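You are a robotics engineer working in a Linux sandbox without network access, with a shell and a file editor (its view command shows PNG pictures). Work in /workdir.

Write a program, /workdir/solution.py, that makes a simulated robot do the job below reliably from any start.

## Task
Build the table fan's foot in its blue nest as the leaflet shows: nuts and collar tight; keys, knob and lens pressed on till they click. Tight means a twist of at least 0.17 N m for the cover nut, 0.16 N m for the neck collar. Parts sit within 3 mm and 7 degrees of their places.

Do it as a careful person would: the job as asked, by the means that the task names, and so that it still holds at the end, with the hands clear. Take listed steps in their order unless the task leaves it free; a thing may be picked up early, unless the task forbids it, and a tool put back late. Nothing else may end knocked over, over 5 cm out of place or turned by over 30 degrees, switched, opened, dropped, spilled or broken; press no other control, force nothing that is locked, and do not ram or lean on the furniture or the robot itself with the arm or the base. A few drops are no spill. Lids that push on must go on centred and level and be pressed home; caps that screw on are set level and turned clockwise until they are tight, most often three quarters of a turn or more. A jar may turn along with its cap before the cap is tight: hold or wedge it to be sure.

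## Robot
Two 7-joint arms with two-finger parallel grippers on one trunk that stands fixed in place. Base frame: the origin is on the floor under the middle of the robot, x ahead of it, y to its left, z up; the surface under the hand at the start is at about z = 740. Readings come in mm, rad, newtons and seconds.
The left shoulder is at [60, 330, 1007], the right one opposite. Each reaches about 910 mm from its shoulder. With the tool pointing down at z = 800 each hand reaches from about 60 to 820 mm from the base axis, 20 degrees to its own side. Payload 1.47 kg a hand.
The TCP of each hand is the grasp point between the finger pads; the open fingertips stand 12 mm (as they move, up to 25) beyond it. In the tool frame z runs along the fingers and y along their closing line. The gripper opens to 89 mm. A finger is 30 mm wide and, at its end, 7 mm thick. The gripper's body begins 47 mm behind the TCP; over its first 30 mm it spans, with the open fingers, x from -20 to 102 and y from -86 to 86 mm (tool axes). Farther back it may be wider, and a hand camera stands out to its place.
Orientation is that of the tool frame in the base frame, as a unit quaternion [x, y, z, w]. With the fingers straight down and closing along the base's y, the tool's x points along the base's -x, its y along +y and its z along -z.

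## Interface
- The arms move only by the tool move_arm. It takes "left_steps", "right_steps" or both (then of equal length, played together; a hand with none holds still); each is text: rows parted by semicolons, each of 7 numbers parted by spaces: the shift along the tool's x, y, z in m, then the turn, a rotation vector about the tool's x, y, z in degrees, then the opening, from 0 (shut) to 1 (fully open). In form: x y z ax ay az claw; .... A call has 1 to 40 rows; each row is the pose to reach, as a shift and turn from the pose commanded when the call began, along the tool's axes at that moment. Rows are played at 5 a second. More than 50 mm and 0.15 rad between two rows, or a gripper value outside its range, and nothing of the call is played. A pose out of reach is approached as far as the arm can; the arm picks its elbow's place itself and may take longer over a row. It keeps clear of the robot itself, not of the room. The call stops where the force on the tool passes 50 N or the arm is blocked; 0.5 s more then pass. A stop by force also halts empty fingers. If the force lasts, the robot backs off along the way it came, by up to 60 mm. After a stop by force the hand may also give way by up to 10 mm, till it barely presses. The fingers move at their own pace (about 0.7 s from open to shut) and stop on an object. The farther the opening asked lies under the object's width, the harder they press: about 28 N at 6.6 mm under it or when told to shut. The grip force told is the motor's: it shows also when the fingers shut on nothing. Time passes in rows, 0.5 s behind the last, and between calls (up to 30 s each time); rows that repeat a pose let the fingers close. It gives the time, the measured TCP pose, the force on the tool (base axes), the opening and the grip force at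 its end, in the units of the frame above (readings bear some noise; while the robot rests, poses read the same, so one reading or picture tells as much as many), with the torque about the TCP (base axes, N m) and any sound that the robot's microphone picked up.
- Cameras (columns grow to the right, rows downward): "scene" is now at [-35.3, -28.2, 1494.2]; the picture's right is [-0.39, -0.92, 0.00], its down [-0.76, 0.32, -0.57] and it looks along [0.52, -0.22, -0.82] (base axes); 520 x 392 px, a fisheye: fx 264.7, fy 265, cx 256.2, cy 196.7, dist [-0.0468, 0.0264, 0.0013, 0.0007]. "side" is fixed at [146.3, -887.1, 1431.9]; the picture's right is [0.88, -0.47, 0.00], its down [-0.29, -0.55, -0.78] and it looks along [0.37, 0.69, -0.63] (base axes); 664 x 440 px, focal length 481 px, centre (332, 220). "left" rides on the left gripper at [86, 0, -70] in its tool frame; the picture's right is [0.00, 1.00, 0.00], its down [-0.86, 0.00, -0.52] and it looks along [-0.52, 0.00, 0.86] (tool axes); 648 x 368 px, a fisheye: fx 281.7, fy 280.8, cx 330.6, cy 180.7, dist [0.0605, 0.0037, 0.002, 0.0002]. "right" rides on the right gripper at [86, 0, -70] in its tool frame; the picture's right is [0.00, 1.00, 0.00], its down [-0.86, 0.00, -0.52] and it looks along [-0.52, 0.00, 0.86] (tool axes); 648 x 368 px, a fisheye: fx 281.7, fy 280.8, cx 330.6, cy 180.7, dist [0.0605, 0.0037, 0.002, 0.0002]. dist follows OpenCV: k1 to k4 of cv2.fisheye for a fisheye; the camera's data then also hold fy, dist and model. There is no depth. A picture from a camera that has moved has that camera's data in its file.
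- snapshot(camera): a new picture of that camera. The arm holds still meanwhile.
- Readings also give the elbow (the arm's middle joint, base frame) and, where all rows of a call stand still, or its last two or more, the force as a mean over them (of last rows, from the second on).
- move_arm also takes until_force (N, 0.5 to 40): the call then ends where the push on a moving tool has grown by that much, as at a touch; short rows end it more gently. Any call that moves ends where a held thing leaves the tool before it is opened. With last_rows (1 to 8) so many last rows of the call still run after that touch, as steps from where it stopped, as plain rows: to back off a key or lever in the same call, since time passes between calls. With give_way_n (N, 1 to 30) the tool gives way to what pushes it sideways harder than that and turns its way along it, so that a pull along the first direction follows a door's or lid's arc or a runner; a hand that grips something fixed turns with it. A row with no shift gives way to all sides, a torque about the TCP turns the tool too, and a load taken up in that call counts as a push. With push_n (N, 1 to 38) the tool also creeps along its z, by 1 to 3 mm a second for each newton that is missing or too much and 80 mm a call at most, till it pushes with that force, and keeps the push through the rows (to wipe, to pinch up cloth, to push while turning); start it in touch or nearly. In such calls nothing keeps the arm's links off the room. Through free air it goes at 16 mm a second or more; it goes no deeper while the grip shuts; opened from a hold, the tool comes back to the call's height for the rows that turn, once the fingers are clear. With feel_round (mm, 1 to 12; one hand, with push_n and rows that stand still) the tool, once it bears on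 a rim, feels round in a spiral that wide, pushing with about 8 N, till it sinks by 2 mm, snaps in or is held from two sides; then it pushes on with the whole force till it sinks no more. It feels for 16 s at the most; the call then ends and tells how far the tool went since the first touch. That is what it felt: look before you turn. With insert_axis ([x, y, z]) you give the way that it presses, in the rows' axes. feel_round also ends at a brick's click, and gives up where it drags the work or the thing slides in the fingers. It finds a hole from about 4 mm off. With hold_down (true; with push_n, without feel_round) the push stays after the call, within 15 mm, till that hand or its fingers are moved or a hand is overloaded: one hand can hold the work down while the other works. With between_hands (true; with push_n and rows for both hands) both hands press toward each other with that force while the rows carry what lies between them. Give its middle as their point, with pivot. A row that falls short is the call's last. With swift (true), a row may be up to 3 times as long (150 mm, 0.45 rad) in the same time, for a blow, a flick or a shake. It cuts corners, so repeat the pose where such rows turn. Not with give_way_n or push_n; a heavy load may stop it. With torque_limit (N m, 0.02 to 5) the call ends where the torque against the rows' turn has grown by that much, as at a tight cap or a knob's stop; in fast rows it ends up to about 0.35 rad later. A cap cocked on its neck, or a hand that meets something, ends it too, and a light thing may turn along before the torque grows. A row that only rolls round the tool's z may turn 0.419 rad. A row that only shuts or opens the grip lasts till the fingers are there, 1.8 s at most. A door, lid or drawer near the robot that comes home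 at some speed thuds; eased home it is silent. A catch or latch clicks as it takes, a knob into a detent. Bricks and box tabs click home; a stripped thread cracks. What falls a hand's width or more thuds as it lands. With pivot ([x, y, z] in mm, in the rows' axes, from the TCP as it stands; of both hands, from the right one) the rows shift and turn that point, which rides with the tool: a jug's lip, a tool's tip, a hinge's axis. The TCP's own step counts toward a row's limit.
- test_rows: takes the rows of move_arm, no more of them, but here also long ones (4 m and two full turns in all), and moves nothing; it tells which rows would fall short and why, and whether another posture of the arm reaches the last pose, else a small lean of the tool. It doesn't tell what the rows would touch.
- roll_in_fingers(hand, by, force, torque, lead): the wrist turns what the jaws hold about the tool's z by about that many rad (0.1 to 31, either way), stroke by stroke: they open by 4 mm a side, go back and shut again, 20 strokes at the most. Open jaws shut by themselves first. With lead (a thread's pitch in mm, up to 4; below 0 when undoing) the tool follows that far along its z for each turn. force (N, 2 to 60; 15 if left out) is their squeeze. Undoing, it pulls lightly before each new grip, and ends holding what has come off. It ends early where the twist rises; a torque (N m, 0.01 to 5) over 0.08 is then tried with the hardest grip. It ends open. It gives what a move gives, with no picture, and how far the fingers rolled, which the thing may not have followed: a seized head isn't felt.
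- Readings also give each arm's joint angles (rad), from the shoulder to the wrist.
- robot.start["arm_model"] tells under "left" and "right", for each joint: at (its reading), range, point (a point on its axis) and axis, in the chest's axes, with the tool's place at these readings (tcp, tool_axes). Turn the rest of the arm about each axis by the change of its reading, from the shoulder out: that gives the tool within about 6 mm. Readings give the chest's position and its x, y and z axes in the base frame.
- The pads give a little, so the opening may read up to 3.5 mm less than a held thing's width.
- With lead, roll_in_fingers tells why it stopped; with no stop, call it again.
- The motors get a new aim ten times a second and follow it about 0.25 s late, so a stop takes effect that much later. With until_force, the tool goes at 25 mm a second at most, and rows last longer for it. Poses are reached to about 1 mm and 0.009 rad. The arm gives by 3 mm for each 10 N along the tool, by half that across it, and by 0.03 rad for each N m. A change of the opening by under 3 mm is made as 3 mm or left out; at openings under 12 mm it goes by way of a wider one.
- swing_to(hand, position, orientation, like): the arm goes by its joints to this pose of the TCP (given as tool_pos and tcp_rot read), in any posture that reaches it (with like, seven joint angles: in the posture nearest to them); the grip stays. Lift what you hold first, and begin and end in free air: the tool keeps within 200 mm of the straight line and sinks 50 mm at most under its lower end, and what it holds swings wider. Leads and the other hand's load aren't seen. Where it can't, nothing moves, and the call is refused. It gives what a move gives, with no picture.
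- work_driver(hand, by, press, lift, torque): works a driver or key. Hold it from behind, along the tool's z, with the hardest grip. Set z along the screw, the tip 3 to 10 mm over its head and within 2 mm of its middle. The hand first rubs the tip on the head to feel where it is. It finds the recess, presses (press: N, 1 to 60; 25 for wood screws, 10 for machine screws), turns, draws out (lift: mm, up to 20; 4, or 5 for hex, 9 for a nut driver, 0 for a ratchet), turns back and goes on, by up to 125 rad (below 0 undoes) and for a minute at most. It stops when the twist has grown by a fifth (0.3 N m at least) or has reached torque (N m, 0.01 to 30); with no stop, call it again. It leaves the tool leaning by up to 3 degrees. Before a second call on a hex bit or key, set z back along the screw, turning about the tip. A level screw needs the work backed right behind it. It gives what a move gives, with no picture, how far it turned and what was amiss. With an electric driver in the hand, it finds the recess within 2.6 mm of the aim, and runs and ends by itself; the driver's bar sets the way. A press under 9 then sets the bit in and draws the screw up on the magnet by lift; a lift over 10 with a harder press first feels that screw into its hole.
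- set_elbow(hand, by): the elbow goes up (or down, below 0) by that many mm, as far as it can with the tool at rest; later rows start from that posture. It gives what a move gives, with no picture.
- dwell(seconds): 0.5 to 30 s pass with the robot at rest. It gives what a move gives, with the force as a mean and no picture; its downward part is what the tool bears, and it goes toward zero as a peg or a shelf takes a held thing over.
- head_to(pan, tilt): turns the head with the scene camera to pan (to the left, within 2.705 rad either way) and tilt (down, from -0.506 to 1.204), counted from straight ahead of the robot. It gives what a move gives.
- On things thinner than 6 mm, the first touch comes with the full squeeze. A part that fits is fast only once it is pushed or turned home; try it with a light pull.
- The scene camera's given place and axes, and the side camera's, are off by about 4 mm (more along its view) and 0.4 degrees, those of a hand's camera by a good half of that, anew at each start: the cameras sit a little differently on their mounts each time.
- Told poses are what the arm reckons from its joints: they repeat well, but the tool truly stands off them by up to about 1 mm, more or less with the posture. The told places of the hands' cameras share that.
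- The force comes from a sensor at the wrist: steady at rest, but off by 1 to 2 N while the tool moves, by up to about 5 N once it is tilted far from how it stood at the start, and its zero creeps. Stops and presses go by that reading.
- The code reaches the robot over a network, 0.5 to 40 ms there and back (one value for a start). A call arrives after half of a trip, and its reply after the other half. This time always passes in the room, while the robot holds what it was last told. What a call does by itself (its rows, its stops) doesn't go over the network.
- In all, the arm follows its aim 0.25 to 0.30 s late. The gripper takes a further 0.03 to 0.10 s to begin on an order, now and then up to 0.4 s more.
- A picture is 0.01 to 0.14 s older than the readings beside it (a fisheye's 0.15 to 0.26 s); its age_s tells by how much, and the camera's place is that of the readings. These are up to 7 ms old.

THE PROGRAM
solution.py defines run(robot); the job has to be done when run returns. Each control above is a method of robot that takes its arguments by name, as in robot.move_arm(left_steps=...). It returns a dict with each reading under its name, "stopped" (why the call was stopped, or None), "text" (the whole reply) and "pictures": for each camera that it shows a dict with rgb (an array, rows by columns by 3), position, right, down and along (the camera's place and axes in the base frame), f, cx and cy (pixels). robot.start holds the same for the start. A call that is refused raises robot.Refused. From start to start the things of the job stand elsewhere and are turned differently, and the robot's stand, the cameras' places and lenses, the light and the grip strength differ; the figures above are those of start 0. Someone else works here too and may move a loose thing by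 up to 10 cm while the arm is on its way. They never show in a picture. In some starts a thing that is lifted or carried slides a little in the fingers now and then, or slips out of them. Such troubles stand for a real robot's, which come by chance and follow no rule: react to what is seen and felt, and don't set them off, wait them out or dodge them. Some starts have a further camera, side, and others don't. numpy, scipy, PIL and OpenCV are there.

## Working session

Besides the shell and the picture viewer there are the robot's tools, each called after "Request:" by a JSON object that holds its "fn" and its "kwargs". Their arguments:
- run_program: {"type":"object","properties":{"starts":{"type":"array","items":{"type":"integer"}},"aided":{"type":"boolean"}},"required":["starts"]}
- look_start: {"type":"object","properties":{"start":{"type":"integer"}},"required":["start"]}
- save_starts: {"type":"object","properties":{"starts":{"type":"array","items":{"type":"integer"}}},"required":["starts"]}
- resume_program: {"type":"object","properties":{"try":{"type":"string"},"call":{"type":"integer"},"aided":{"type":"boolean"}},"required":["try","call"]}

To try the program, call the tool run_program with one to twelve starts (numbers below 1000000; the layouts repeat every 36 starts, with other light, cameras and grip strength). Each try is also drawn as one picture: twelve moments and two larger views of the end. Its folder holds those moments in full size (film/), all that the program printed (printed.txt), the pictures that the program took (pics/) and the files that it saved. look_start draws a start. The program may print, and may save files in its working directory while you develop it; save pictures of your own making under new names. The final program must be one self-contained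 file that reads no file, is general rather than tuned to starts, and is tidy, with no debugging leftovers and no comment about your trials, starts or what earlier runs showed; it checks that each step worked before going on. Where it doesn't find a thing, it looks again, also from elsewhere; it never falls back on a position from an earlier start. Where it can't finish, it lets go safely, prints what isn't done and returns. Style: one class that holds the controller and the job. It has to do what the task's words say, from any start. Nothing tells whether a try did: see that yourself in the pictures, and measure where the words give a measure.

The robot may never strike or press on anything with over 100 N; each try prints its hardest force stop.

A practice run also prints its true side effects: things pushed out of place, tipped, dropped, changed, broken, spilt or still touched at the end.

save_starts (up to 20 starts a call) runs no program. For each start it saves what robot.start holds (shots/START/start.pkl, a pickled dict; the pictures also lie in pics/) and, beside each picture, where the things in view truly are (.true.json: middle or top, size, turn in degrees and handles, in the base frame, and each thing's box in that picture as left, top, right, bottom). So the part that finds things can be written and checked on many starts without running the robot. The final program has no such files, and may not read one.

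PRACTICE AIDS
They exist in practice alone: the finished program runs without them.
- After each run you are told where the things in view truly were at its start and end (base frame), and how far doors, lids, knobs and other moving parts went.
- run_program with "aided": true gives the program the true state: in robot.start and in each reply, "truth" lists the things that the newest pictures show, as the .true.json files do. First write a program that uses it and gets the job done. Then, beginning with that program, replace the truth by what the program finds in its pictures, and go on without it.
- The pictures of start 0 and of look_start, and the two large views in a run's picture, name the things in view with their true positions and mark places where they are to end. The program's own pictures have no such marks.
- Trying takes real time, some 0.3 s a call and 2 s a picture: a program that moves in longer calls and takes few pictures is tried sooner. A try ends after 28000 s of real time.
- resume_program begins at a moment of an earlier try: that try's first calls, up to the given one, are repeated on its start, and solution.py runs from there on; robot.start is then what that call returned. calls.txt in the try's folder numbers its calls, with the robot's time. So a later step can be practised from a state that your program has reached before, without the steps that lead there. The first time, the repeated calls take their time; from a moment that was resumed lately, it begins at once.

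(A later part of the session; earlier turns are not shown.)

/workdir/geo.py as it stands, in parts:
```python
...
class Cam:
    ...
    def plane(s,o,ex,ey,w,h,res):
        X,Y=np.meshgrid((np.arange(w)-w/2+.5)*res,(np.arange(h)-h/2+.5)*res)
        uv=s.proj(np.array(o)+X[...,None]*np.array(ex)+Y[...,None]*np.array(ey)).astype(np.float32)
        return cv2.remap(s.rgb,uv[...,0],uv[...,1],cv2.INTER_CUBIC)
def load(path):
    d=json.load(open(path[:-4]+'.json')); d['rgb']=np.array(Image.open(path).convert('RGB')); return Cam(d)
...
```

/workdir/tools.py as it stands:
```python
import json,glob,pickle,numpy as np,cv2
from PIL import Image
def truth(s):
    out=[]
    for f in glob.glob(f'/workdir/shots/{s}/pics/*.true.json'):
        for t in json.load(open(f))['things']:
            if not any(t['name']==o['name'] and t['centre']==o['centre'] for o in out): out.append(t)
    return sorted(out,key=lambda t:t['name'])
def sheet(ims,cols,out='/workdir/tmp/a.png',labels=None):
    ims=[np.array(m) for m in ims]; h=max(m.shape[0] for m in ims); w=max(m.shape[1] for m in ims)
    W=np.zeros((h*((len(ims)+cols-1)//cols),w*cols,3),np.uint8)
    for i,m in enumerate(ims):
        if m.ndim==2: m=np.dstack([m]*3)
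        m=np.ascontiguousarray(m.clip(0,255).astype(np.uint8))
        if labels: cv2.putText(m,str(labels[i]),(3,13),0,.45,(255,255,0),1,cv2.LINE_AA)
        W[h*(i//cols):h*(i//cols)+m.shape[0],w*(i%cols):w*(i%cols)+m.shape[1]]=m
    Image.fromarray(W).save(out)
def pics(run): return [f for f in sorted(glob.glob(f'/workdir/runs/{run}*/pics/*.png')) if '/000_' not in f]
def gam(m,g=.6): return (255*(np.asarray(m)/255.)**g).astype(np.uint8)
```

View /workdir/tmp/a.png

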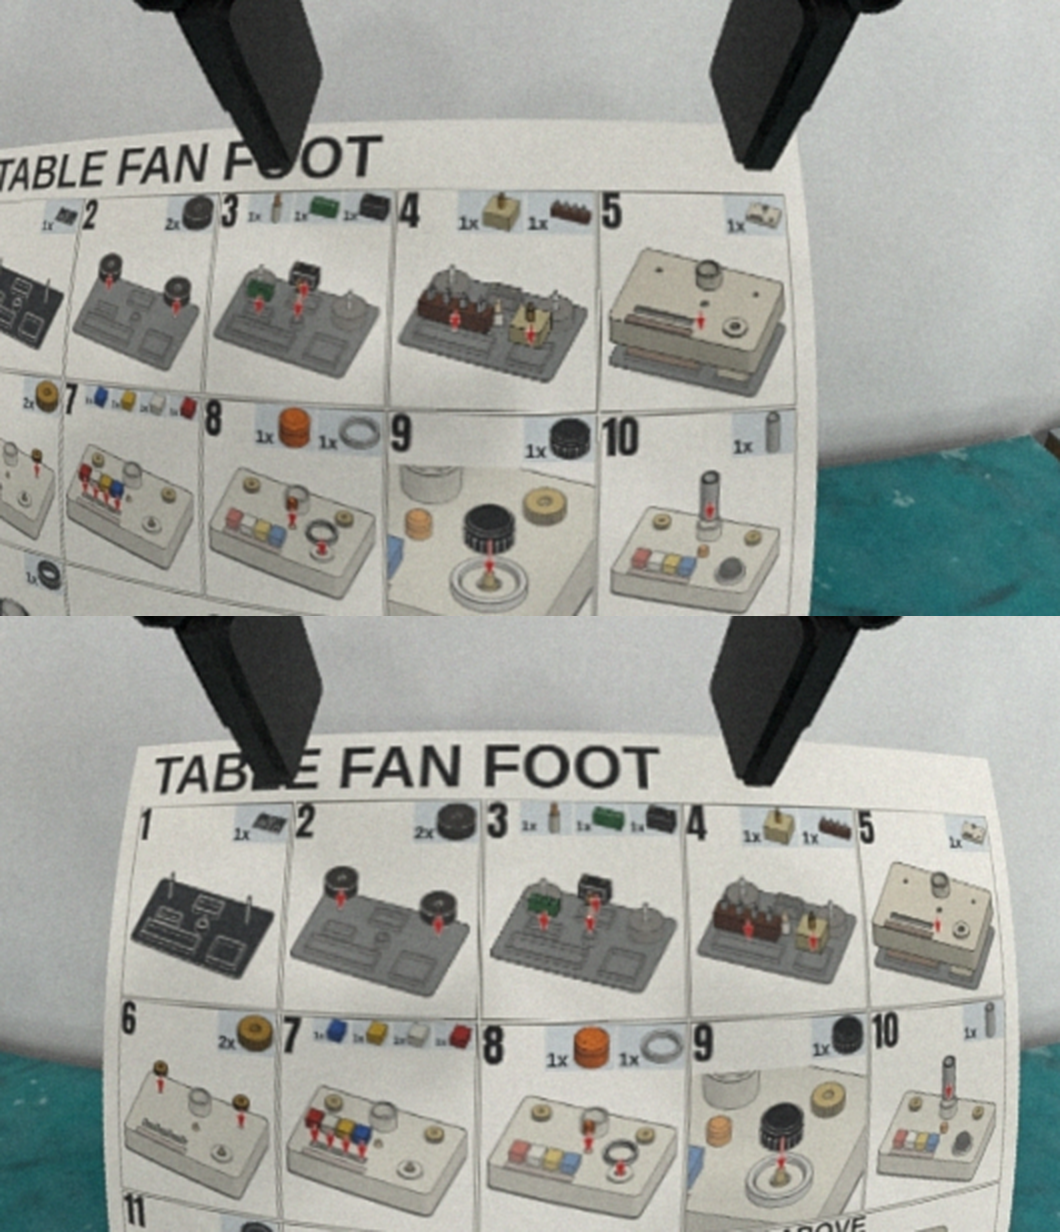

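View /workdir/tmp/b.png

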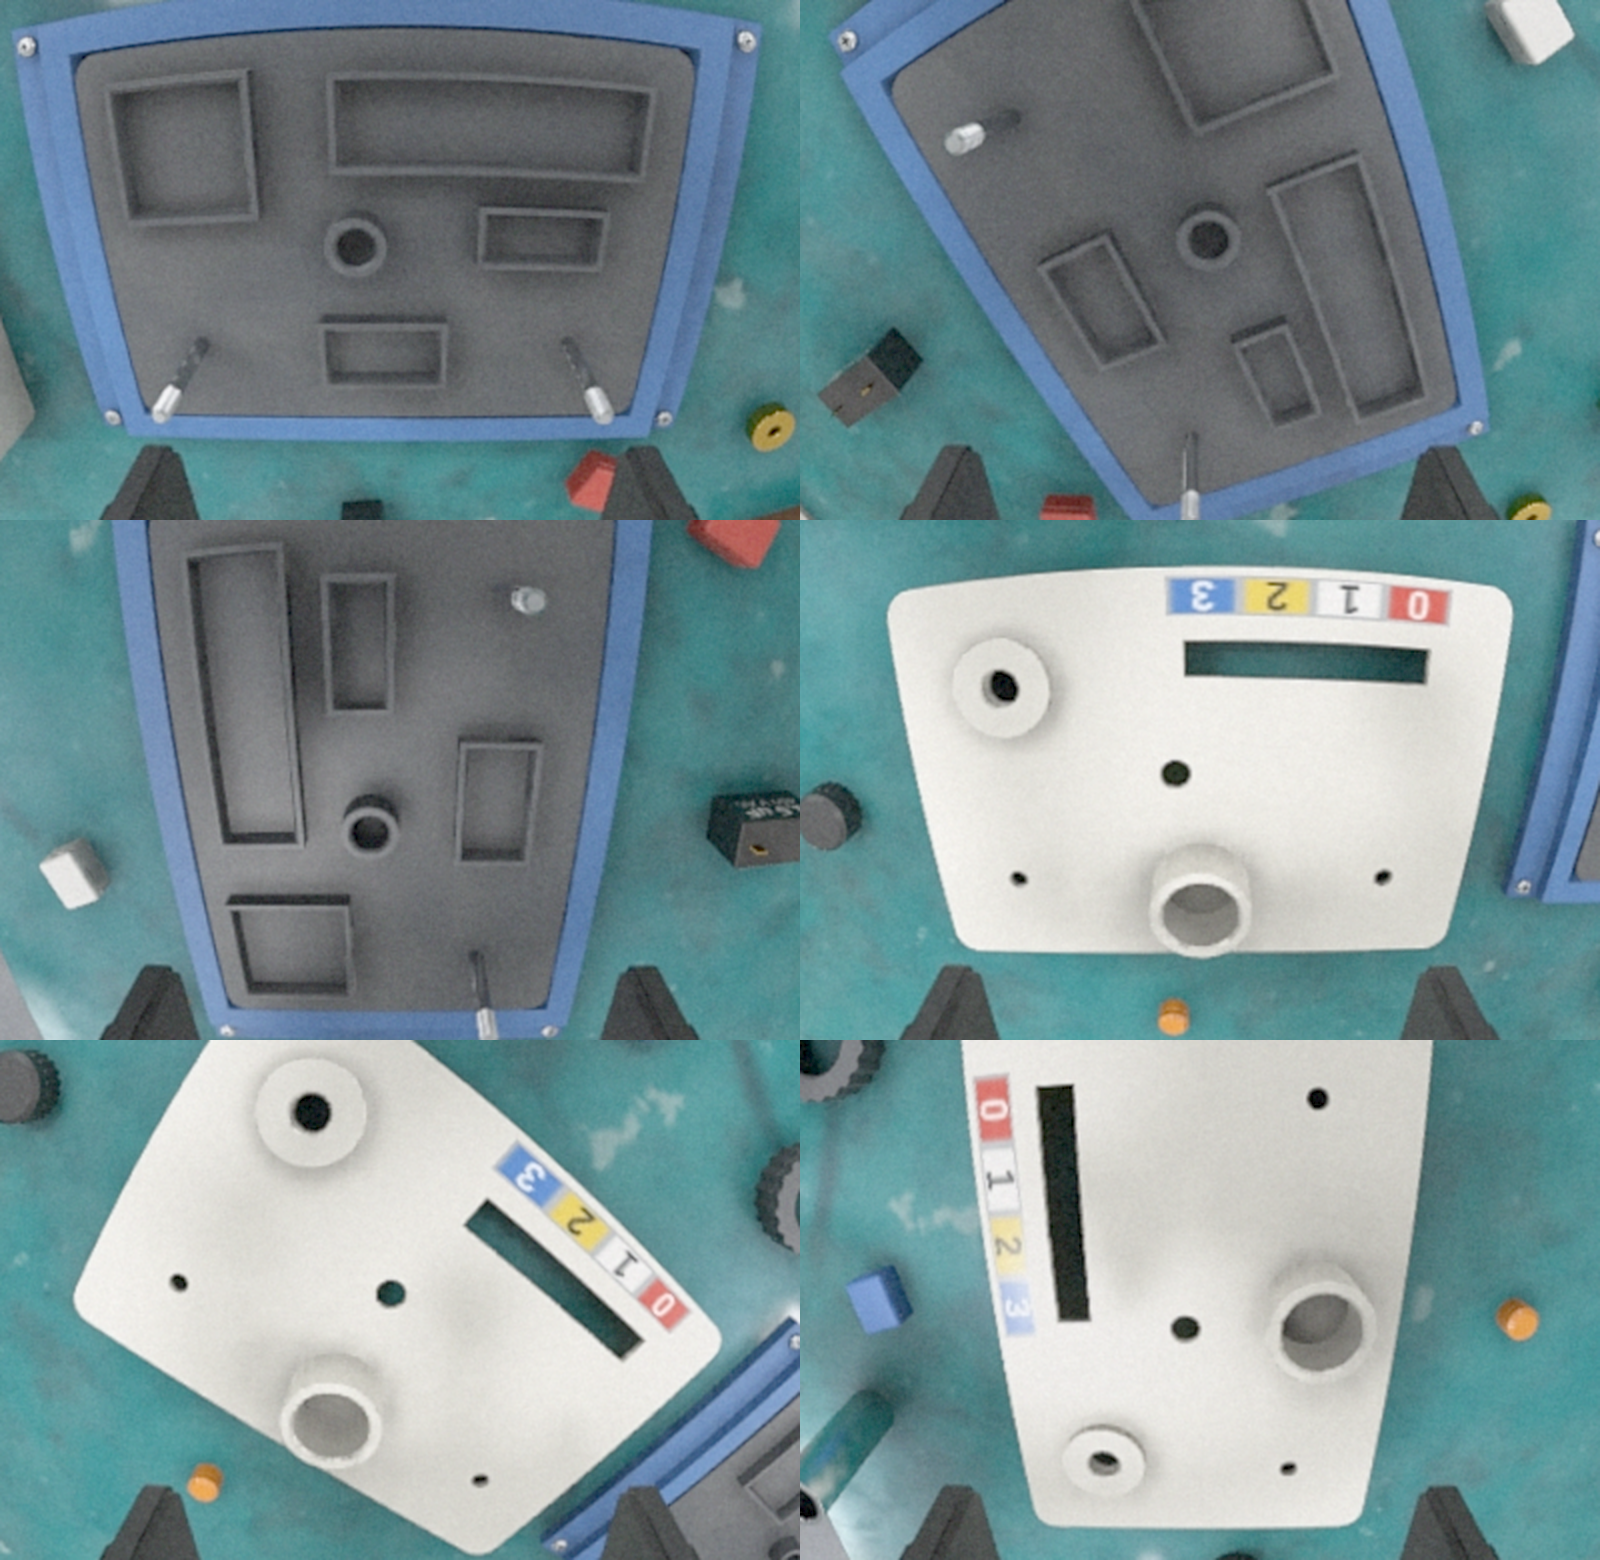

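```bash
cd /workdir; python3 -c "
from tools import *
P=pics('004')
sheet([gam(Image.open(p).crop((190,0,470,220)).resize((532,418),Image.LANCZOS)) for p in P[8:]],3,'tmp/b.png')
"
```

```text
(no output)
```

View /workdir/tmp/b.png

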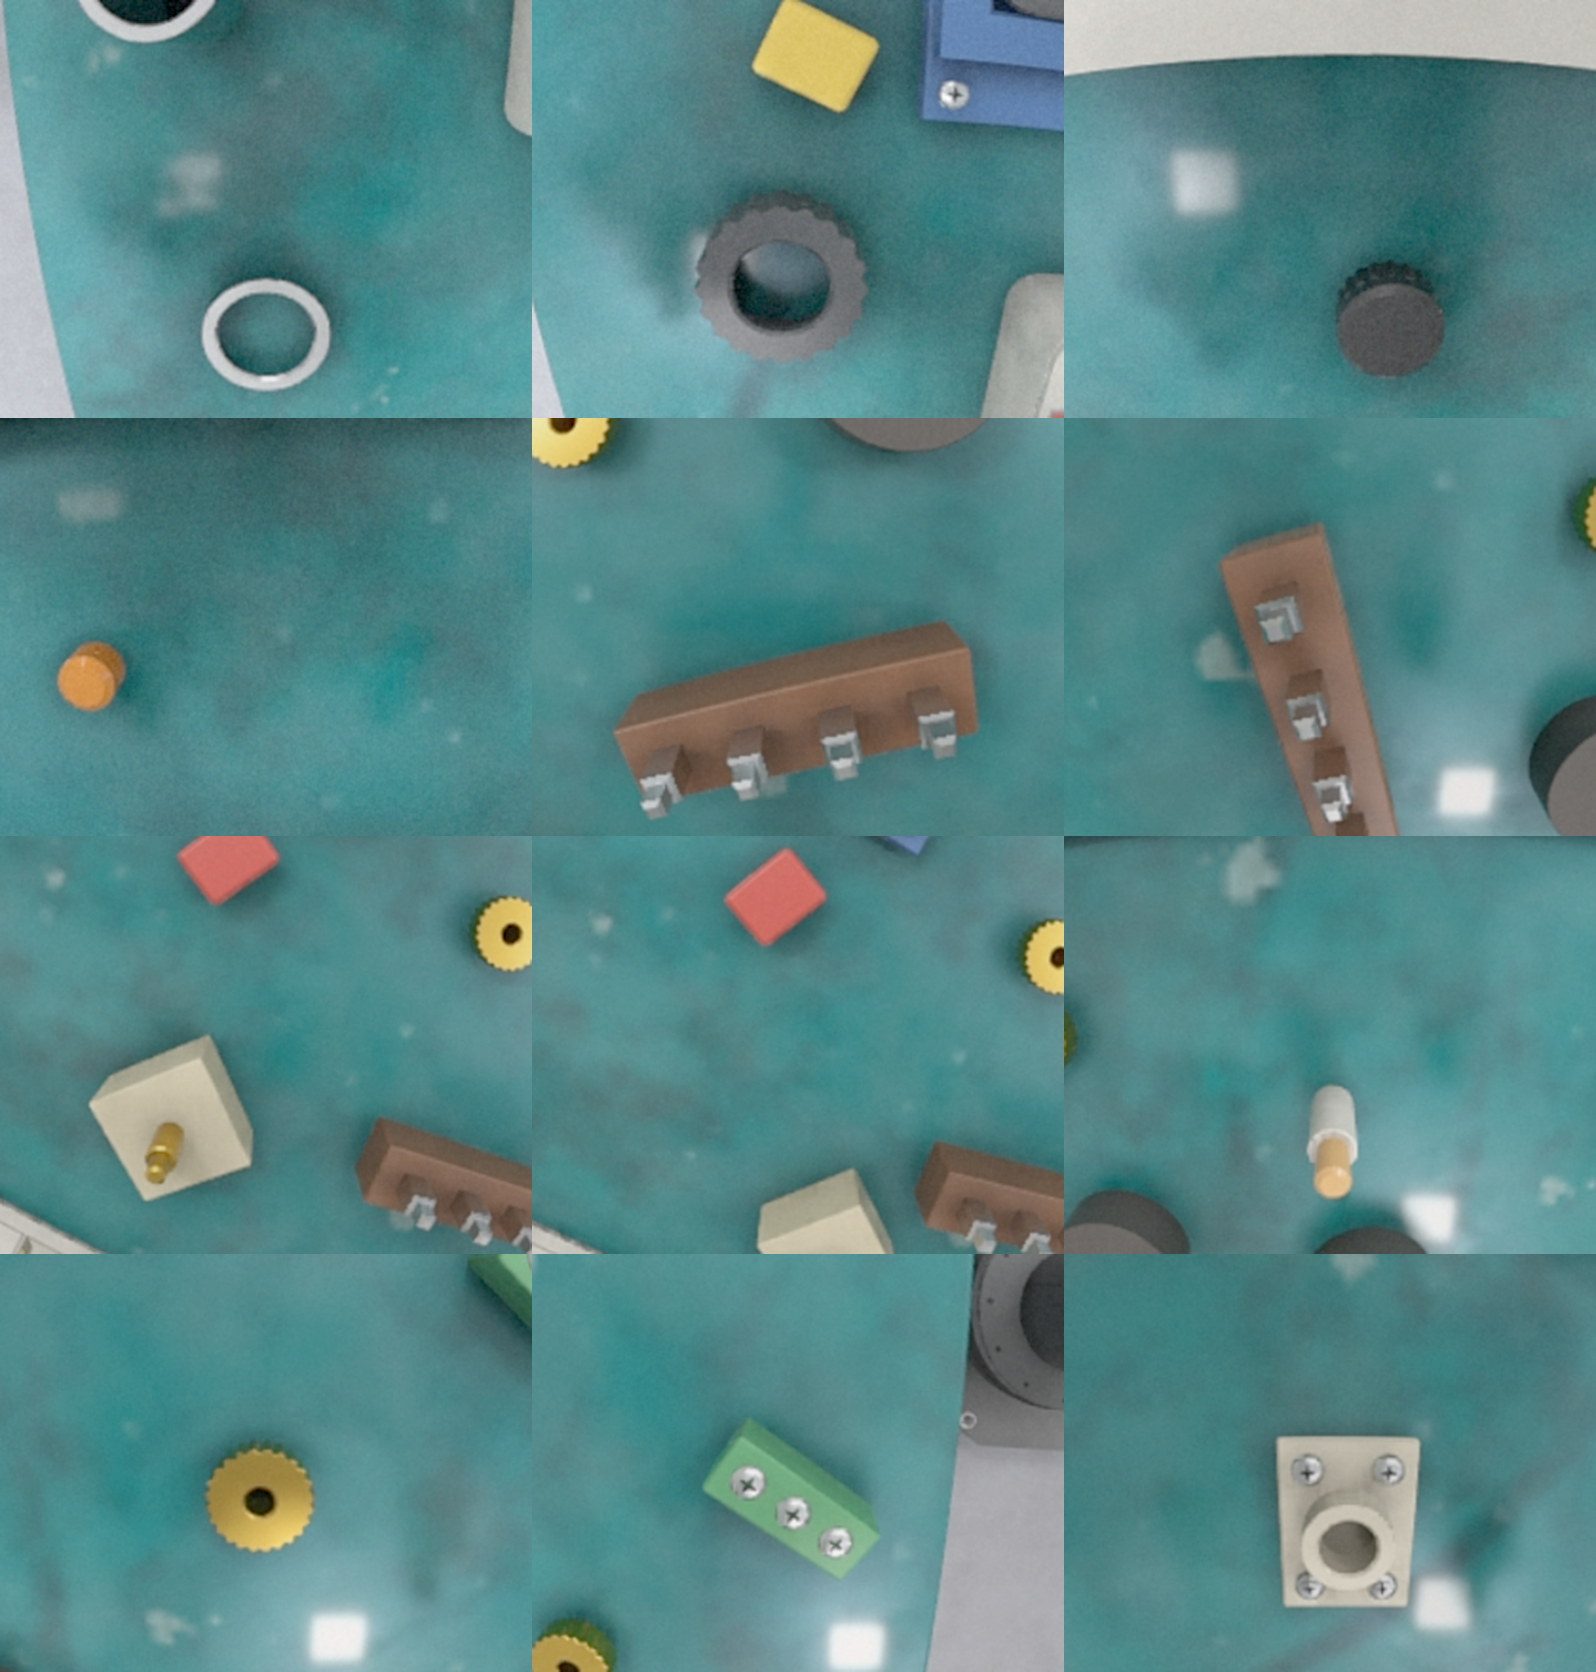

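```bash
cd /workdir; python3 -c "
from tools import *; from geo import *
import collections
far=collections.Counter()
for s in range(36):
    out=[]
    for t in truth(s):
        x,y,_=t['centre']; d=min(np.hypot(x-60,y-330),np.hypot(x-60,y+330))
        if d>700: out.append((t['name'][:10],int(d)))
        if t['tilt']: print('tilt',s,t)
    print(s,out)
ims=[]
for s in range(0,36,3):
    acc=None
    L=load(f'shots/{s}/pics/000_left.png');R=load(f'shots/{s}/pics/000_right.png')
    a=L.plane([650,0,745],[0,-1,0],[-1,0,0],520,300,2.6); b=R.plane([650,0,745],[0,-1,0],[-1,0,0],520,300,2.6)
    a[:,260:]=b[:,260:]; ims.append(gam(a,.8))
sheet(ims,3,labels=list(range(0,36,3)))
"
```

```text
0 [('clockwork ', 737)]
1 [('clockwork ', 759), ('cover nut', 752), ('cover nut', 735), ('iron weigh', 737)]
2 []
3 []
4 [('terminal b', 727)]
5 [('neck tube', 755), ('terminal b', 713), ('trim ring', 707)]
6 []
7 [('terminal b', 772)]
8 []
9 [('iron weigh', 704)]
10 []
11 [('terminal b', 725)]
12 [('speed swit', 751)]
13 [('iron weigh', 763), ('iron weigh', 707), ('speed swit', 735)]
14 [('iron weigh', 720), ('iron weigh', 732), ('neck tube', 792), ('piano key', 720), ('pilot lamp', 782)]
15 [('cover nut', 744), ('iron weigh', 726), ('piano key', 757), ('speed swit', 762)]
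16 []
17 [('piano key', 727), ('piano key', 751)]
18 [('iron weigh', 776), ('pilot lamp', 713)]
19 []
20 [('iron weigh', 740), ('piano key', 712)]
21 []
22 [('piano key', 721), ('speed swit', 727), ('trim ring', 733)]
23 [('iron weigh', 731), ('piano key', 731), ('top cover', 700)]
24 []
25 [('piano key', 704), ('terminal b', 708), ('trim ring', 724)]
26 [('cover nut', 704), ('iron weigh', 741), ('pilot lamp', 701)]
27 []
28 [('iron weigh', 710), ('speed swit', 734)]
29 [('trim ring', 718)]
30 [('piano key', 775), ('run capaci', 827), ('speed swit', 740), ('terminal b', 722)]
31 [('cover nut', 737), ('iron weigh', 820), ('terminal b', 740), ('trim ring', 710)]
32 [('cover nut', 718), ('piano key', 706)]
33 [('iron weigh', 810), ('iron weigh', 755), ('piano key', 791), ('piano key', 746), ('terminal b', 706)]
34 [('clockwork ', 722), ('piano key', 708)]
35 [('cover nut', 834), ('iron weigh', 741), ('iron weigh', 711), ('pilot lamp', 704), ('speed swit', 785), ('top cover', 702)]
```

View /workdir/tmp/a.png

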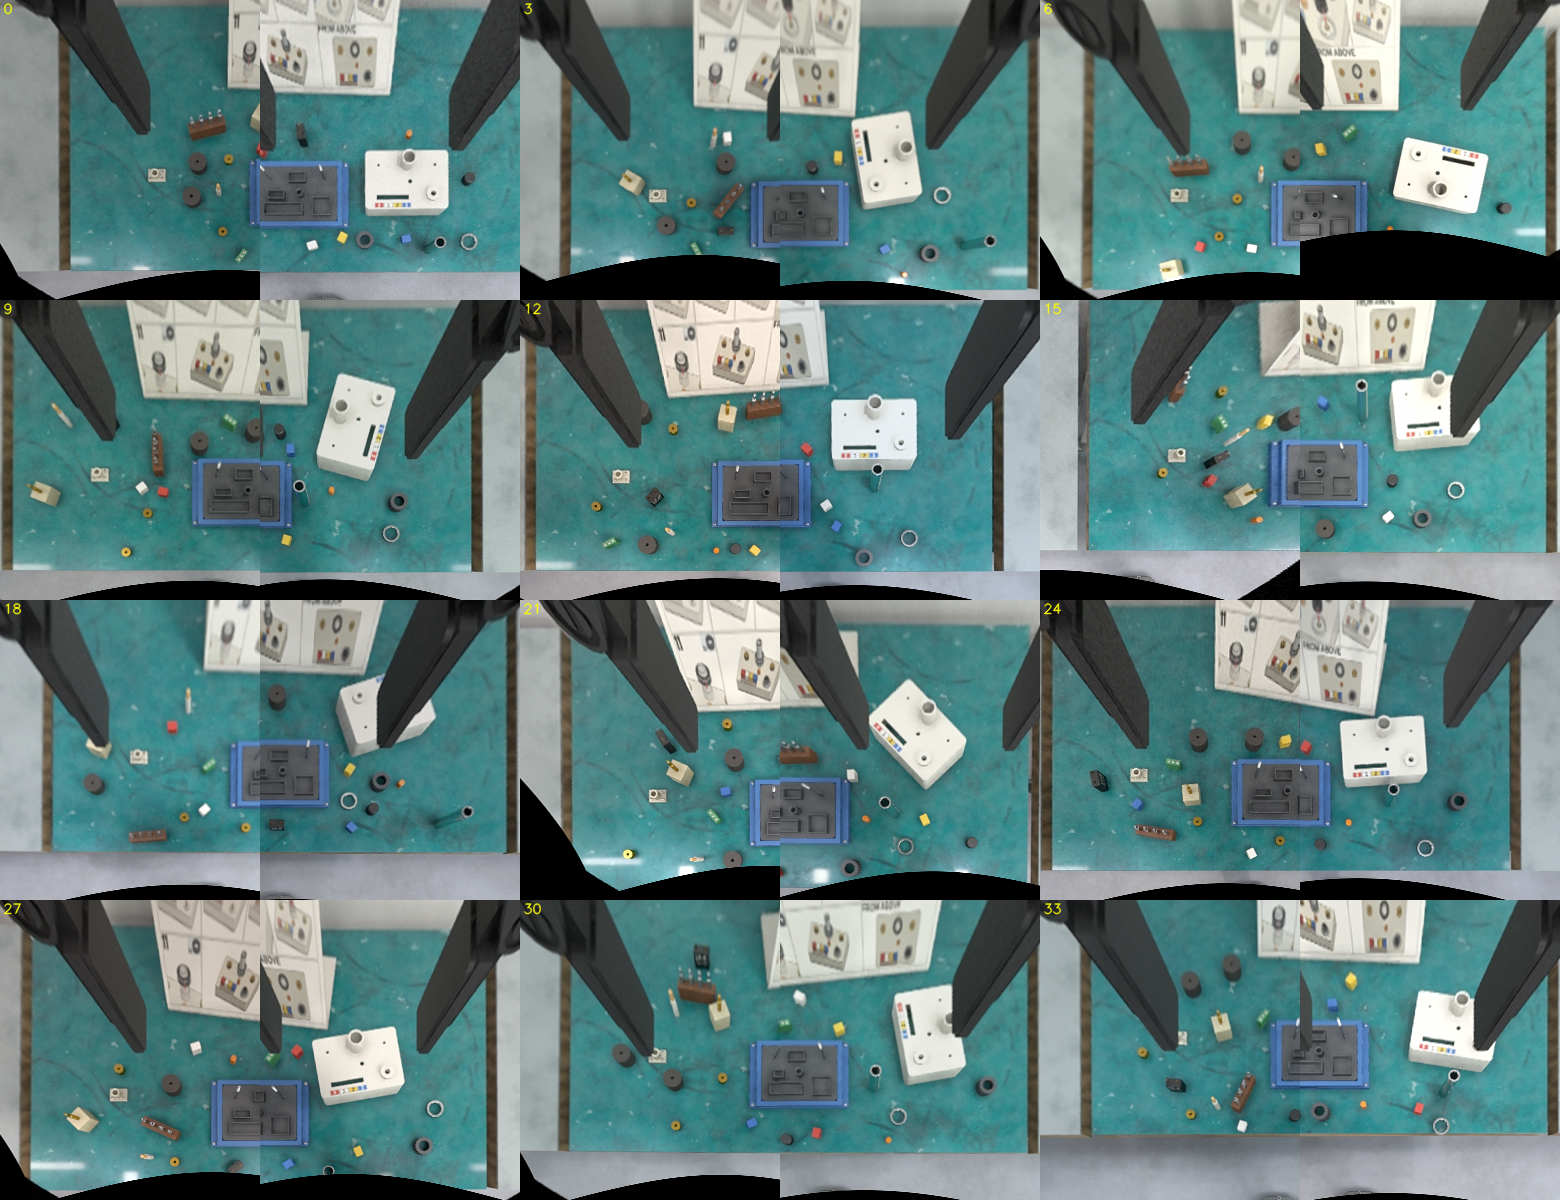

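```bash
cd /workdir; python3 -c "
from tools import *; from geo import *
for s in range(36):
    out=[]
    for n in ('left','right','scene'):
        L=load(f'shots/{s}/pics/000_{n}.png')
        a=L.plane([600,0,750],[1,0,0],[0,1,0],400,500,1.5).astype(float)
        m=((a[...,2]>1.25*a[...,1])&(a[...,2]>1.5*a[...,0])&(a[...,2]>50)).astype(np.uint8)
        n_,lab,st,_=cv2.connectedComponentsWithStats(m); k=1+np.argmax(st[1:,4])
        (u,v),(w,h),an=cv2.minAreaRect(np.argwhere(lab==k)[:,::-1].astype(np.float32))
        out.append((round(600+(u-199.5)*1.5),round((v-249.5)*1.5),round(w*1.5),round(h*1.5),round((an+45)%90-45,1)))
    x,y=np.median([o[:2] for o in out],0)
    f=lambda dx,dy:(int(np.hypot(x+dx-60,y+dy-330)),int(np.hypot(x+dx-60,y+dy+330)))
    print(s,out[2],'neck',f(42,0),'studL',f(42,66),'studR',f(42,-66))
P=pics('004')
ims=[]
for i in (2,4):
    c=load(P[i]); ims.append(gam(c.plane([540,-95,752],[0,-1,0],[-1,0,0],1400,1000,.2),.5))
for m in ims:
    for k in range(-140,141,10):
        cv2.line(m,(700+k*5,0),(700+k*5,12),(255,255,0)); cv2.putText(m,str(k),(690+k*5,25),0,.35,(255,255,0))
    for k in range(-90,100,10):
        cv2.line(m,(0,500+k*5),(12,500+k*5),(255,255,0)); cv2.putText(m,str(-k),(15,503+k*5),0,.35,(255,255,0))
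sheet(ims[:1],1)
"
```

```text
0 (545, -101, 261, 186, 0.0) neck (675, 568) studL (635, 597) studR (719, 544)
1 (583, 5, 258, 180, 0.0) neck (653, 655) studL (622, 691) studR (688, 624)
2 (484, 5, 259, 181, -1.0) neck (572, 572) studL (537, 613) studR (613, 537)
3 (486, -51, 181, 258, 0.6) neck (601, 542) studL (561, 579) studR (645, 511)
4 (539, 60, 259, 183, 0.0) neck (589, 643) studL (561, 684) studR (623, 606)
5 (530, 53, 177, 255, 0.8) neck (584, 641) studL (556, 683) studR (618, 604)
6 (476, -43, 257, 178, -1.1) neck (598, 542) studL (559, 580) studR (642, 511)
7 (590, -96, 260, 183, 0.0) neck (709, 610) studL (671, 638) studR (751, 588)
8 (530, 99, 183, 260, 0.0) neck (563, 666) studL (539, 710) studR (594, 626)
9 (529, 48, 258, 182, -0.8) neck (585, 637) studL (556, 678) studR (619, 600)
10 (533, 54, 256, 180, 0.0) neck (588, 640) studL (560, 681) studR (623, 603)
11 (536, -93, 263, 188, -0.4) neck (674, 565) studL (634, 595) studR (718, 542)
12 (538, 51, 260, 182, 0.0) neck (587, 640) studL (558, 682) studR (621, 604)
13 (580, -51, 260, 184, 0.0) neck (679, 628) studL (645, 660) studR (718, 601)
14 (590, 100, 264, 190, 0.0) neck (613, 711) studL (591, 752) studR (641, 673)
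15 (579, -52, 179, 259, 0.4) neck (681, 631) studL (647, 663) studR (720, 605)
16 (539, -47, 260, 182, -0.4) neck (641, 589) studL (605, 623) studR (682, 560)
17 (574, 4, 260, 182, 0.0) neck (657, 656) studL (626, 691) studR (692, 625)
18 (590, -59, 264, 184, -0.6) neck (682, 630) studL (648, 662) studR (721, 604)
19 (532, -50, 261, 186, 0.0) neck (638, 585) studL (601, 620) studR (679, 557)
20 (536, -48, 260, 180, 0.0) neck (639, 583) studL (601, 618) studR (680, 555)
21 (482, -50, 256, 180, 0.0) neck (602, 544) studL (562, 581) studR (645, 513)
22 (584, 4, 184, 258, 0.0) neck (656, 654) studL (625, 689) studR (691, 623)
23 (586, 100, 261, 183, -0.4) neck (609, 709) studL (587, 751) studR (636, 671)
24 (543, 57, 262, 184, 0.0) neck (588, 643) studL (560, 684) studR (622, 606)
25 (548, -52, 179, 259, 0.4) neck (642, 587) studL (605, 620) studR (684, 558)
26 (535, -48, 260, 180, 0.0) neck (643, 586) studL (606, 620) studR (684, 558)
27 (472, 7, 255, 177, 0.0) neck (571, 570) studL (536, 610) studR (612, 535)
28 (589, -42, 185, 262, 1.0) neck (685, 632) studL (651, 664) studR (724, 606)
29 (542, 101, 184, 255, 0.0) neck (567, 673) studL (544, 717) studR (597, 633)
30 (586, -47, 258, 182, 0.0) neck (680, 632) studL (645, 664) studR (718, 606)
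31 (577, 49, 183, 258, 0.0) neck (630, 679) studL (603, 718) studR (662, 645)
32 (527, 1, 258, 178, -0.4) neck (612, 611) studL (579, 649) studR (650, 578)
33 (636, -46, 181, 261, 0.0) neck (724, 676) studL (691, 706) studR (761, 651)
34 (595, 160, 153, 189, 0.0) neck (609, 709) studL (587, 751) studR (636, 671)
35 (632, 8, 255, 180, 0.0) neck (696, 699) studL (667, 733) studR (729, 670)
```

View /workdir/tmp/a.png

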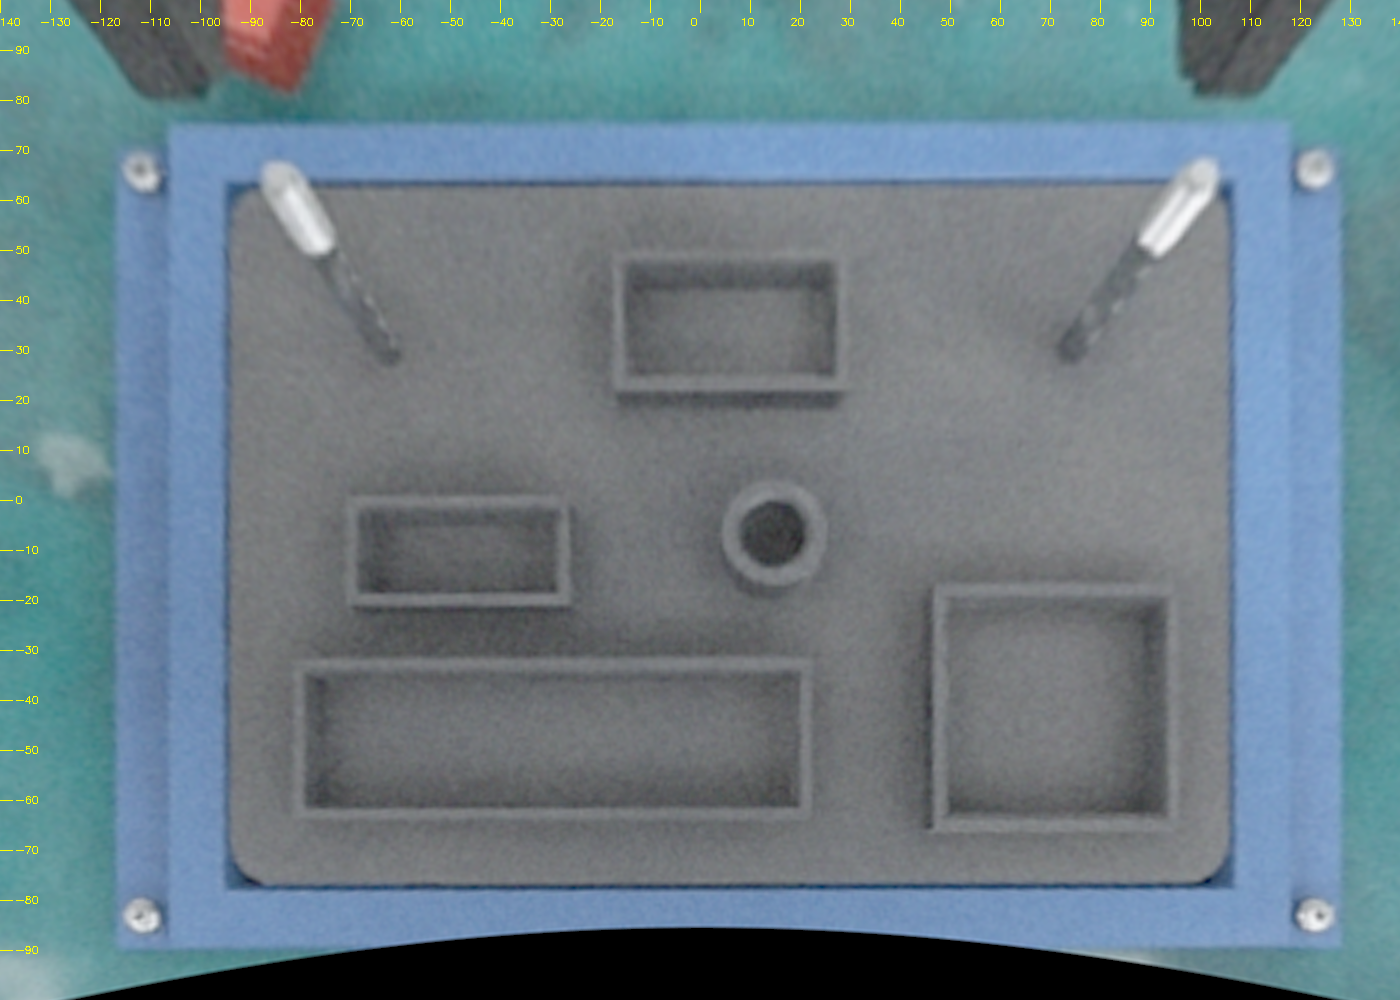

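```bash
cd /workdir; cat > base.py <<'E'
import numpy as np, cv2, time, pickle
from scipy.spatial.transform import Rotation as Rot
def down(yaw=0., tilt=0.):
    return (Rot.from_euler('z',yaw,degrees=True)*Rot.from_euler('y',180+tilt,degrees=True)).as_matrix()
CAM=np.array([86,0,-70.])
SH={'left':np.array([60,330,1007.]),'right':np.array([60,-330,1007.])}
def az(h,p): return np.degrees(np.arctan2(p[1]-SH[h][1],p[0]-SH[h][0]))
class Ctl:
    def __init__(s,robot):
        s.r=robot; s.last=robot.start; s.open={h:min(1,robot.start[h+'_grip_width']/89) for h in('left','right')}; s.log=[]
    def pose(s,h):
        return np.array(s.last[h+'_tool_pos']),Rot.from_quat(s.last[h+'_tcp_rot']).as_matrix()
    def state(s,h):
        p,R=s.pose(h); z=R[:,2]; ax=np.cross([0,0,-1.],z); lean=ax*(np.arcsin(min(1,np.linalg.norm(ax)))/(np.linalg.norm(ax)+1e-12))
        x=Rot.from_rotvec(-lean).apply(R[:,0]); yaw=np.degrees(np.arctan2(-x[1],-x[0]))
        return p,yaw,lean
    def play(s,h,poses,**k):
        p0,R0=s.pose(h)
        rows=[list(R0.T@(p-p0)/1000)+list(Rot.from_matrix(R0.T@R).as_rotvec(degrees=True))+[s.open[h]] for p,R in poses]
        t=';'.join(' '.join('%.5f'%v for v in r) for r in rows)
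        s.last=s.r.move_arm(**{h+'_steps':t},**k)
        for l in s.last['text'].split('\n'):
            if 'reach' in l: print('REACH',l[:200])
        if s.last['stopped']: print('STOP',s.last['stopped'])
        return s.last
    def path(s,h,q,yaw,lean=(0,0,0),step=45,turn=7.5):
        p,y0,l0=s.state(h); q=np.array(q,float); lean=np.array(lean,float)
        j7=np.degrees(s.last[h+'_joint angles'][6]); ps0=(y0-az(h,p))%360
        est=180+j7 if h=='left' else 180-j7
        ps0+=360*round((est-ps0)/360)
        y0=az(h,p)+ps0; y1=az(h,q)+(yaw-az(h,q))%360
        n=int(max(1,np.ceil(np.linalg.norm(q-p)/step),np.ceil(np.hypot(y1-y0,np.degrees(np.linalg.norm(lean-l0)))/turn)))
        return [(p+(q-p)*t,Rot.from_rotvec(l0+(lean-l0)*t).as_matrix()@down(y0+(y1-y0)*t)) for t in np.arange(1,n+1)/n]
    def go(s,h,q,yaw,lean=(0,0,0),hold=0,op=None,step=45,**k):
        if op is not None: s.open[h]=op
        while True:
            P=s.path(h,q,yaw,lean,step); P+=P[-1:]*hold
            if len(P)<=40: return s.play(h,P,**k)
            s.play(h,P[:min(36,len(P)//2)],**k)
    def snap(s,c,tag=''):
        r=s.r.snapshot(camera=c); d=dict(r['pictures'][c]); d['tag']=tag; d['hand']=c
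        d['read']={k:v for k,v in s.last.items() if k not in('pictures','truth')}; s.log.append(d); return r
    def save(s): pickle.dump(s.log,open('log.pkl','wb'))
    def show(s,h,t=''):
        p,y,l=s.state(h); print(t,h,p,round(y,2),np.degrees(l).round(2)[:2],s.last[h+'_joint angles'],s.last[h+'_contact_force'])
E
cat base.py > solution.py; cat >> solution.py <<'E'
def run(robot):
    c=Ctl(robot)
    for h,y,sg in(('left',520,1),('right',-520,-1)):
        p=[380,y,1020]; yaw=az(h,p)+sg*90
        a=np.radians(az(h,p))
        c.last=robot.swing_to(hand=h,position=p,orientation=list(Rot.from_matrix(down(yaw)).as_quat()),like=[-sg*a,-.4,0,2.2,0,1.2,-1.57]); c.show(h,'swing')
    def look(h,p,z,yaw,back,tag):
        R=down(yaw); d=Rot.from_euler('z',yaw,degrees=True).apply([1,0,0])
        t=np.array([p[0],p[1],z])-d*back-R@CAM
        up=[t[0],t[1],max(t[2],855)]
        c.go(h,up,yaw)
        if t[2]<855: c.go(h,t,yaw)
        c.snap(h,tag); c.show(h,f'{tag} {t.round(1)} {yaw}')
        if t[2]<855: c.go(h,up,yaw)
    nest=[533,-100]
    h='right'
    for yaw in (0,-45,-90,-135,-180,-225,-270): look(h,nest,930,yaw,70,'base')
    for yaw in (-270,-180,-90,0): look(h,[575,-168],925,yaw,110,'base')
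    for i in range(4):
        c.go(h,[533,-100,860],-30); c.show(h,'rep')
    for yaw in (-20,-60,-100,-140,-180,-220,-270): look(h,[555,-372],950,yaw,70,'cover')
    for nm,p in(('ring',[413,-543]),('tube',[394,-438]),('collar',[418,-272]),('knob',[555,-535]),('lens',[683,-378]),('cap',[685,-110]),('key',[404,-135])):
        for yaw in (-30,-120,-210,-290): look(h,p,925 if nm=='tube' else 880,yaw+(az(h,p)//10)*10,45,nm)
    c.go(h,[380,-520,1020],-120)
    h='left'
    for yaw in (0,60,120,180,240): look(h,nest,930,yaw,70,'base')
    for nm,p in(('switch',[698,136]),('lamp',[536,108]),('weight',[523,175]),('nut',[435,98]),('term',[373,51]),('socket',[575,275])):
        for yaw in (30,120,210,290): look(h,p,890,yaw+(az(h,p)//10)*10,50,nm)
    c.save()
E
```

```text
(no output)
```

Request:
{"fn": "run_program", "kwargs": {"starts": [0]}}

```text
start 0: the program ran to its end; ended at 370 s after 253 calls; force stops 0; side effects: none; picture: runs/005_start0/film.png
truly, at the start (base frame, mm): iron weight middle [523.0, 175.0, 750.0], turned -124.0 degrees; iron weight middle [609.0, 160.0, 750.0], turned -4.0 degrees; run capacitor middle [685.0, -110.0, 756.0], turned 7.0 degrees; terminal block middle [373.0, 51.0, 749.0], turned 143.0 degrees; speed switch middle [698.0, 136.0, 764.0], turned -76.0 degrees; clockwork timer middle [721.0, -2.0, 766.0], turned 58.0 degrees; pilot lamp middle [536.0, 108.0, 763.0], turned -107.0 degrees; top cover middle [555.0, -372.0, 770.0], turned -90.0 degrees; trim ring middle [413.0, -543.0, 744.0], turned 177.0 degrees; neck tube middle [394.0, -438.0, 775.0], turned 173.0 degrees; cover nut middle [620.0, 82.0, 746.0], turned -110.0 degrees; cover nut middle [435.0, 98.0, 746.0], turned 125.0 degrees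; piano key middle [650.0, -2.0, 747.0], turned -113.0 degrees; piano key middle [404.0, -135.0, 747.0], turned -162.0 degrees; piano key middle [424.0, -213.0, 747.0], turned -116.0 degrees; piano key middle [420.0, -378.0, 747.0], turned -168.0 degrees
truly, at the end (base frame, mm): iron weight middle [523.0, 175.0, 750.0], turned -124.0 degrees; iron weight middle [609.0, 160.0, 750.0], turned -4.0 degrees; run capacitor middle [685.0, -110.0, 756.0], turned 7.0 degrees; terminal block middle [373.0, 51.0, 749.0], turned 143.0 degrees; speed switch middle [698.0, 136.0, 764.0], turned -76.0 degrees; clockwork timer middle [721.0, -2.0, 766.0], turned 58.0 degrees; pilot lamp middle [536.0, 108.0, 763.0], turned -107.0 degrees; top cover middle [555.0, -372.0, 770.0], turned -90.0 degrees; trim ring middle [413.0, -543.0, 744.0], turned 177.0 degrees; neck tube middle [394.0, -438.0, 775.0], turned 173.0 degrees; cover nut middle [620.0, 82.0, 746.0], turned -110.0 degrees; cover nut middle [435.0, 98.0, 746.0], turned 125.0 degrees; piano key middle [650.0, -2.0, 747.0], turned -113.0 degrees; piano key middle [404.0, -135.0, 747.0], turned -162.0 degrees; piano key middle [424.0, -213.0, 747.0], turned -116.0 degrees; piano key middle [420.0, -378.0, 747.0], turned -168.0 degrees
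0.291, 0.15, 2.129, -0.066, 0.73, 0.51] [0.1, 0.4, 0.2]
lamp [529.7  72.5 820. ] 260.0 left [529.5  72.3 820.5] -100.14 [-0.06  0.25] [0.511, 0.405, -0.01, 1.953, 0.009, 0.785, 1.89] [0.3, 0.5, 0.0]
weight [558.5 181.3 820. ] 10.0 left [558.8 182.2 820.8] 9.98 [0.1  0.12] [-0.204, 0.414, 0.524, 2.012, -0.288, 0.789, -2.478] [0.0, 0.3, 0.0]
weight [516.7 210.5 820. ] 100.0 left [516.7 209.8 820.3] 99.82 [0.15 0.18] [-0.084, 0.244, 0.347, 2.213, -0.131, 0.707, -1.045] [0.2, 0.1, 0.5]
weight [487.5 168.7 820. ] 190.0 left [488.1 168.4 821. ] -170.02 [-0.22 -0.13] [0.094, 0.19, 0.267, 2.278, -0.075, 0.679, 0.59] [-0.1, 0.6, 0.1]
weight [523. 139. 820.] 270.0 left [523.2 139.7 820. ] -90.0 [0. 0.] [0.26, 0.311, 0.134, 2.103, -0.061, 0.731, 2.005] [-0.1, 0.3, -0.2]
nut [470.5  91.7 820. ] -10.0 left [469.6  91.2 819. ] -9.98 [-0.1   0.12] [-0.206, 0.321, 0.747, 2.203, -0.323, 0.726, -2.557] [0.1, 0.2, 0.0]
nut [441.3 133.5 820. ] 80.0 left [441.  132.8 819.7] 79.86 [0. 0.] [-0.161, 0.136, 0.635, 2.381, -0.133, 0.654, -1.171] [0.1, 0.2, 0.5]
nut [399.5 104.3 820. ] 170.0 left [400.1 103.4 820.3] 169.9 [-0.24 -0.09] [-0.091, 0.063, 0.674, 2.459, -0.061, 0.632, 0.454] [0.3, 0.3, 0.0]
nut [422.7  64.2 820. ] 250.0 left [422.   63.9 820.3] -110.2 [-0.04  0.25] [-0.054, 0.216, 0.689, 2.299, -0.213, 0.688, 2.007] [0.0, 0.4, 0.0]
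term [406.8  38.7 820. ] -20.0 left [406.7  38.2 819.9] -20.17 [0.17 0.32] [-0.483, 0.501, 1.216, 2.248, -0.656, 0.829, -2.323] [0.0, 0.4, 0.0]
term [385.3  84.8 820. ] 70.0 left [385.3  84.5 819.3] 69.96 [0.03 0.16] [-1.232, -0.171, 1.888, 2.452, 0.269, 0.658, -1.473] [-0.4, 0.0, 0.0]
term [339.2  63.3 820. ] 160.0 left [339.4  64.  819.6] 159.96 [0.06 0.34] [-1.326, 0.024, 2.082, 2.534, -0.031, 0.625, 0.433] [0.4, 0.3, -0.3]
term [355.   19.8 820. ] 240.0 left [355.3  20.1 820.3] -120.0 [-0.26 -0.02] [-1.468, -0.159, 2.281, 2.388, 0.202, 0.656, 1.707] [-0.3, 0.1, 0.0]
socket [608.8 287.3 820. ] 20.0 left [608.9 288.1 819.4] 20.04 [0.11 0.02] [-2.581, -0.513, 2.604, 1.88, 0.342, 0.841, -2.944] [-0.2, 0.2, 0.4]
socket [562.7 308.8 820. ] 110.0 left [562.1 309.2 819.1] 109.95 [-0.07 -0.09] [-2.302, -0.463, 2.299, 2.077, 0.483, 0.806, -1.52] [0.0, 0.0, 0.2]
socket [541.2 262.7 820. ] 200.0 left [541.3 263.3 820.5] -159.83 [-0.06  0.34] [-1.946, -0.585, 2.011, 2.117, 0.702, 0.888, 0.0] [-0.2, 0.3, 0.2]
socket [581.3 239.5 820. ] 280.0 left [581.7 238.7 821.1] -79.86 [0.07 0.09] [-1.936, -0.873, 1.904, 1.915, 0.946, 1.101, 1.316] [-0.3, 0.2, -0.1]
```

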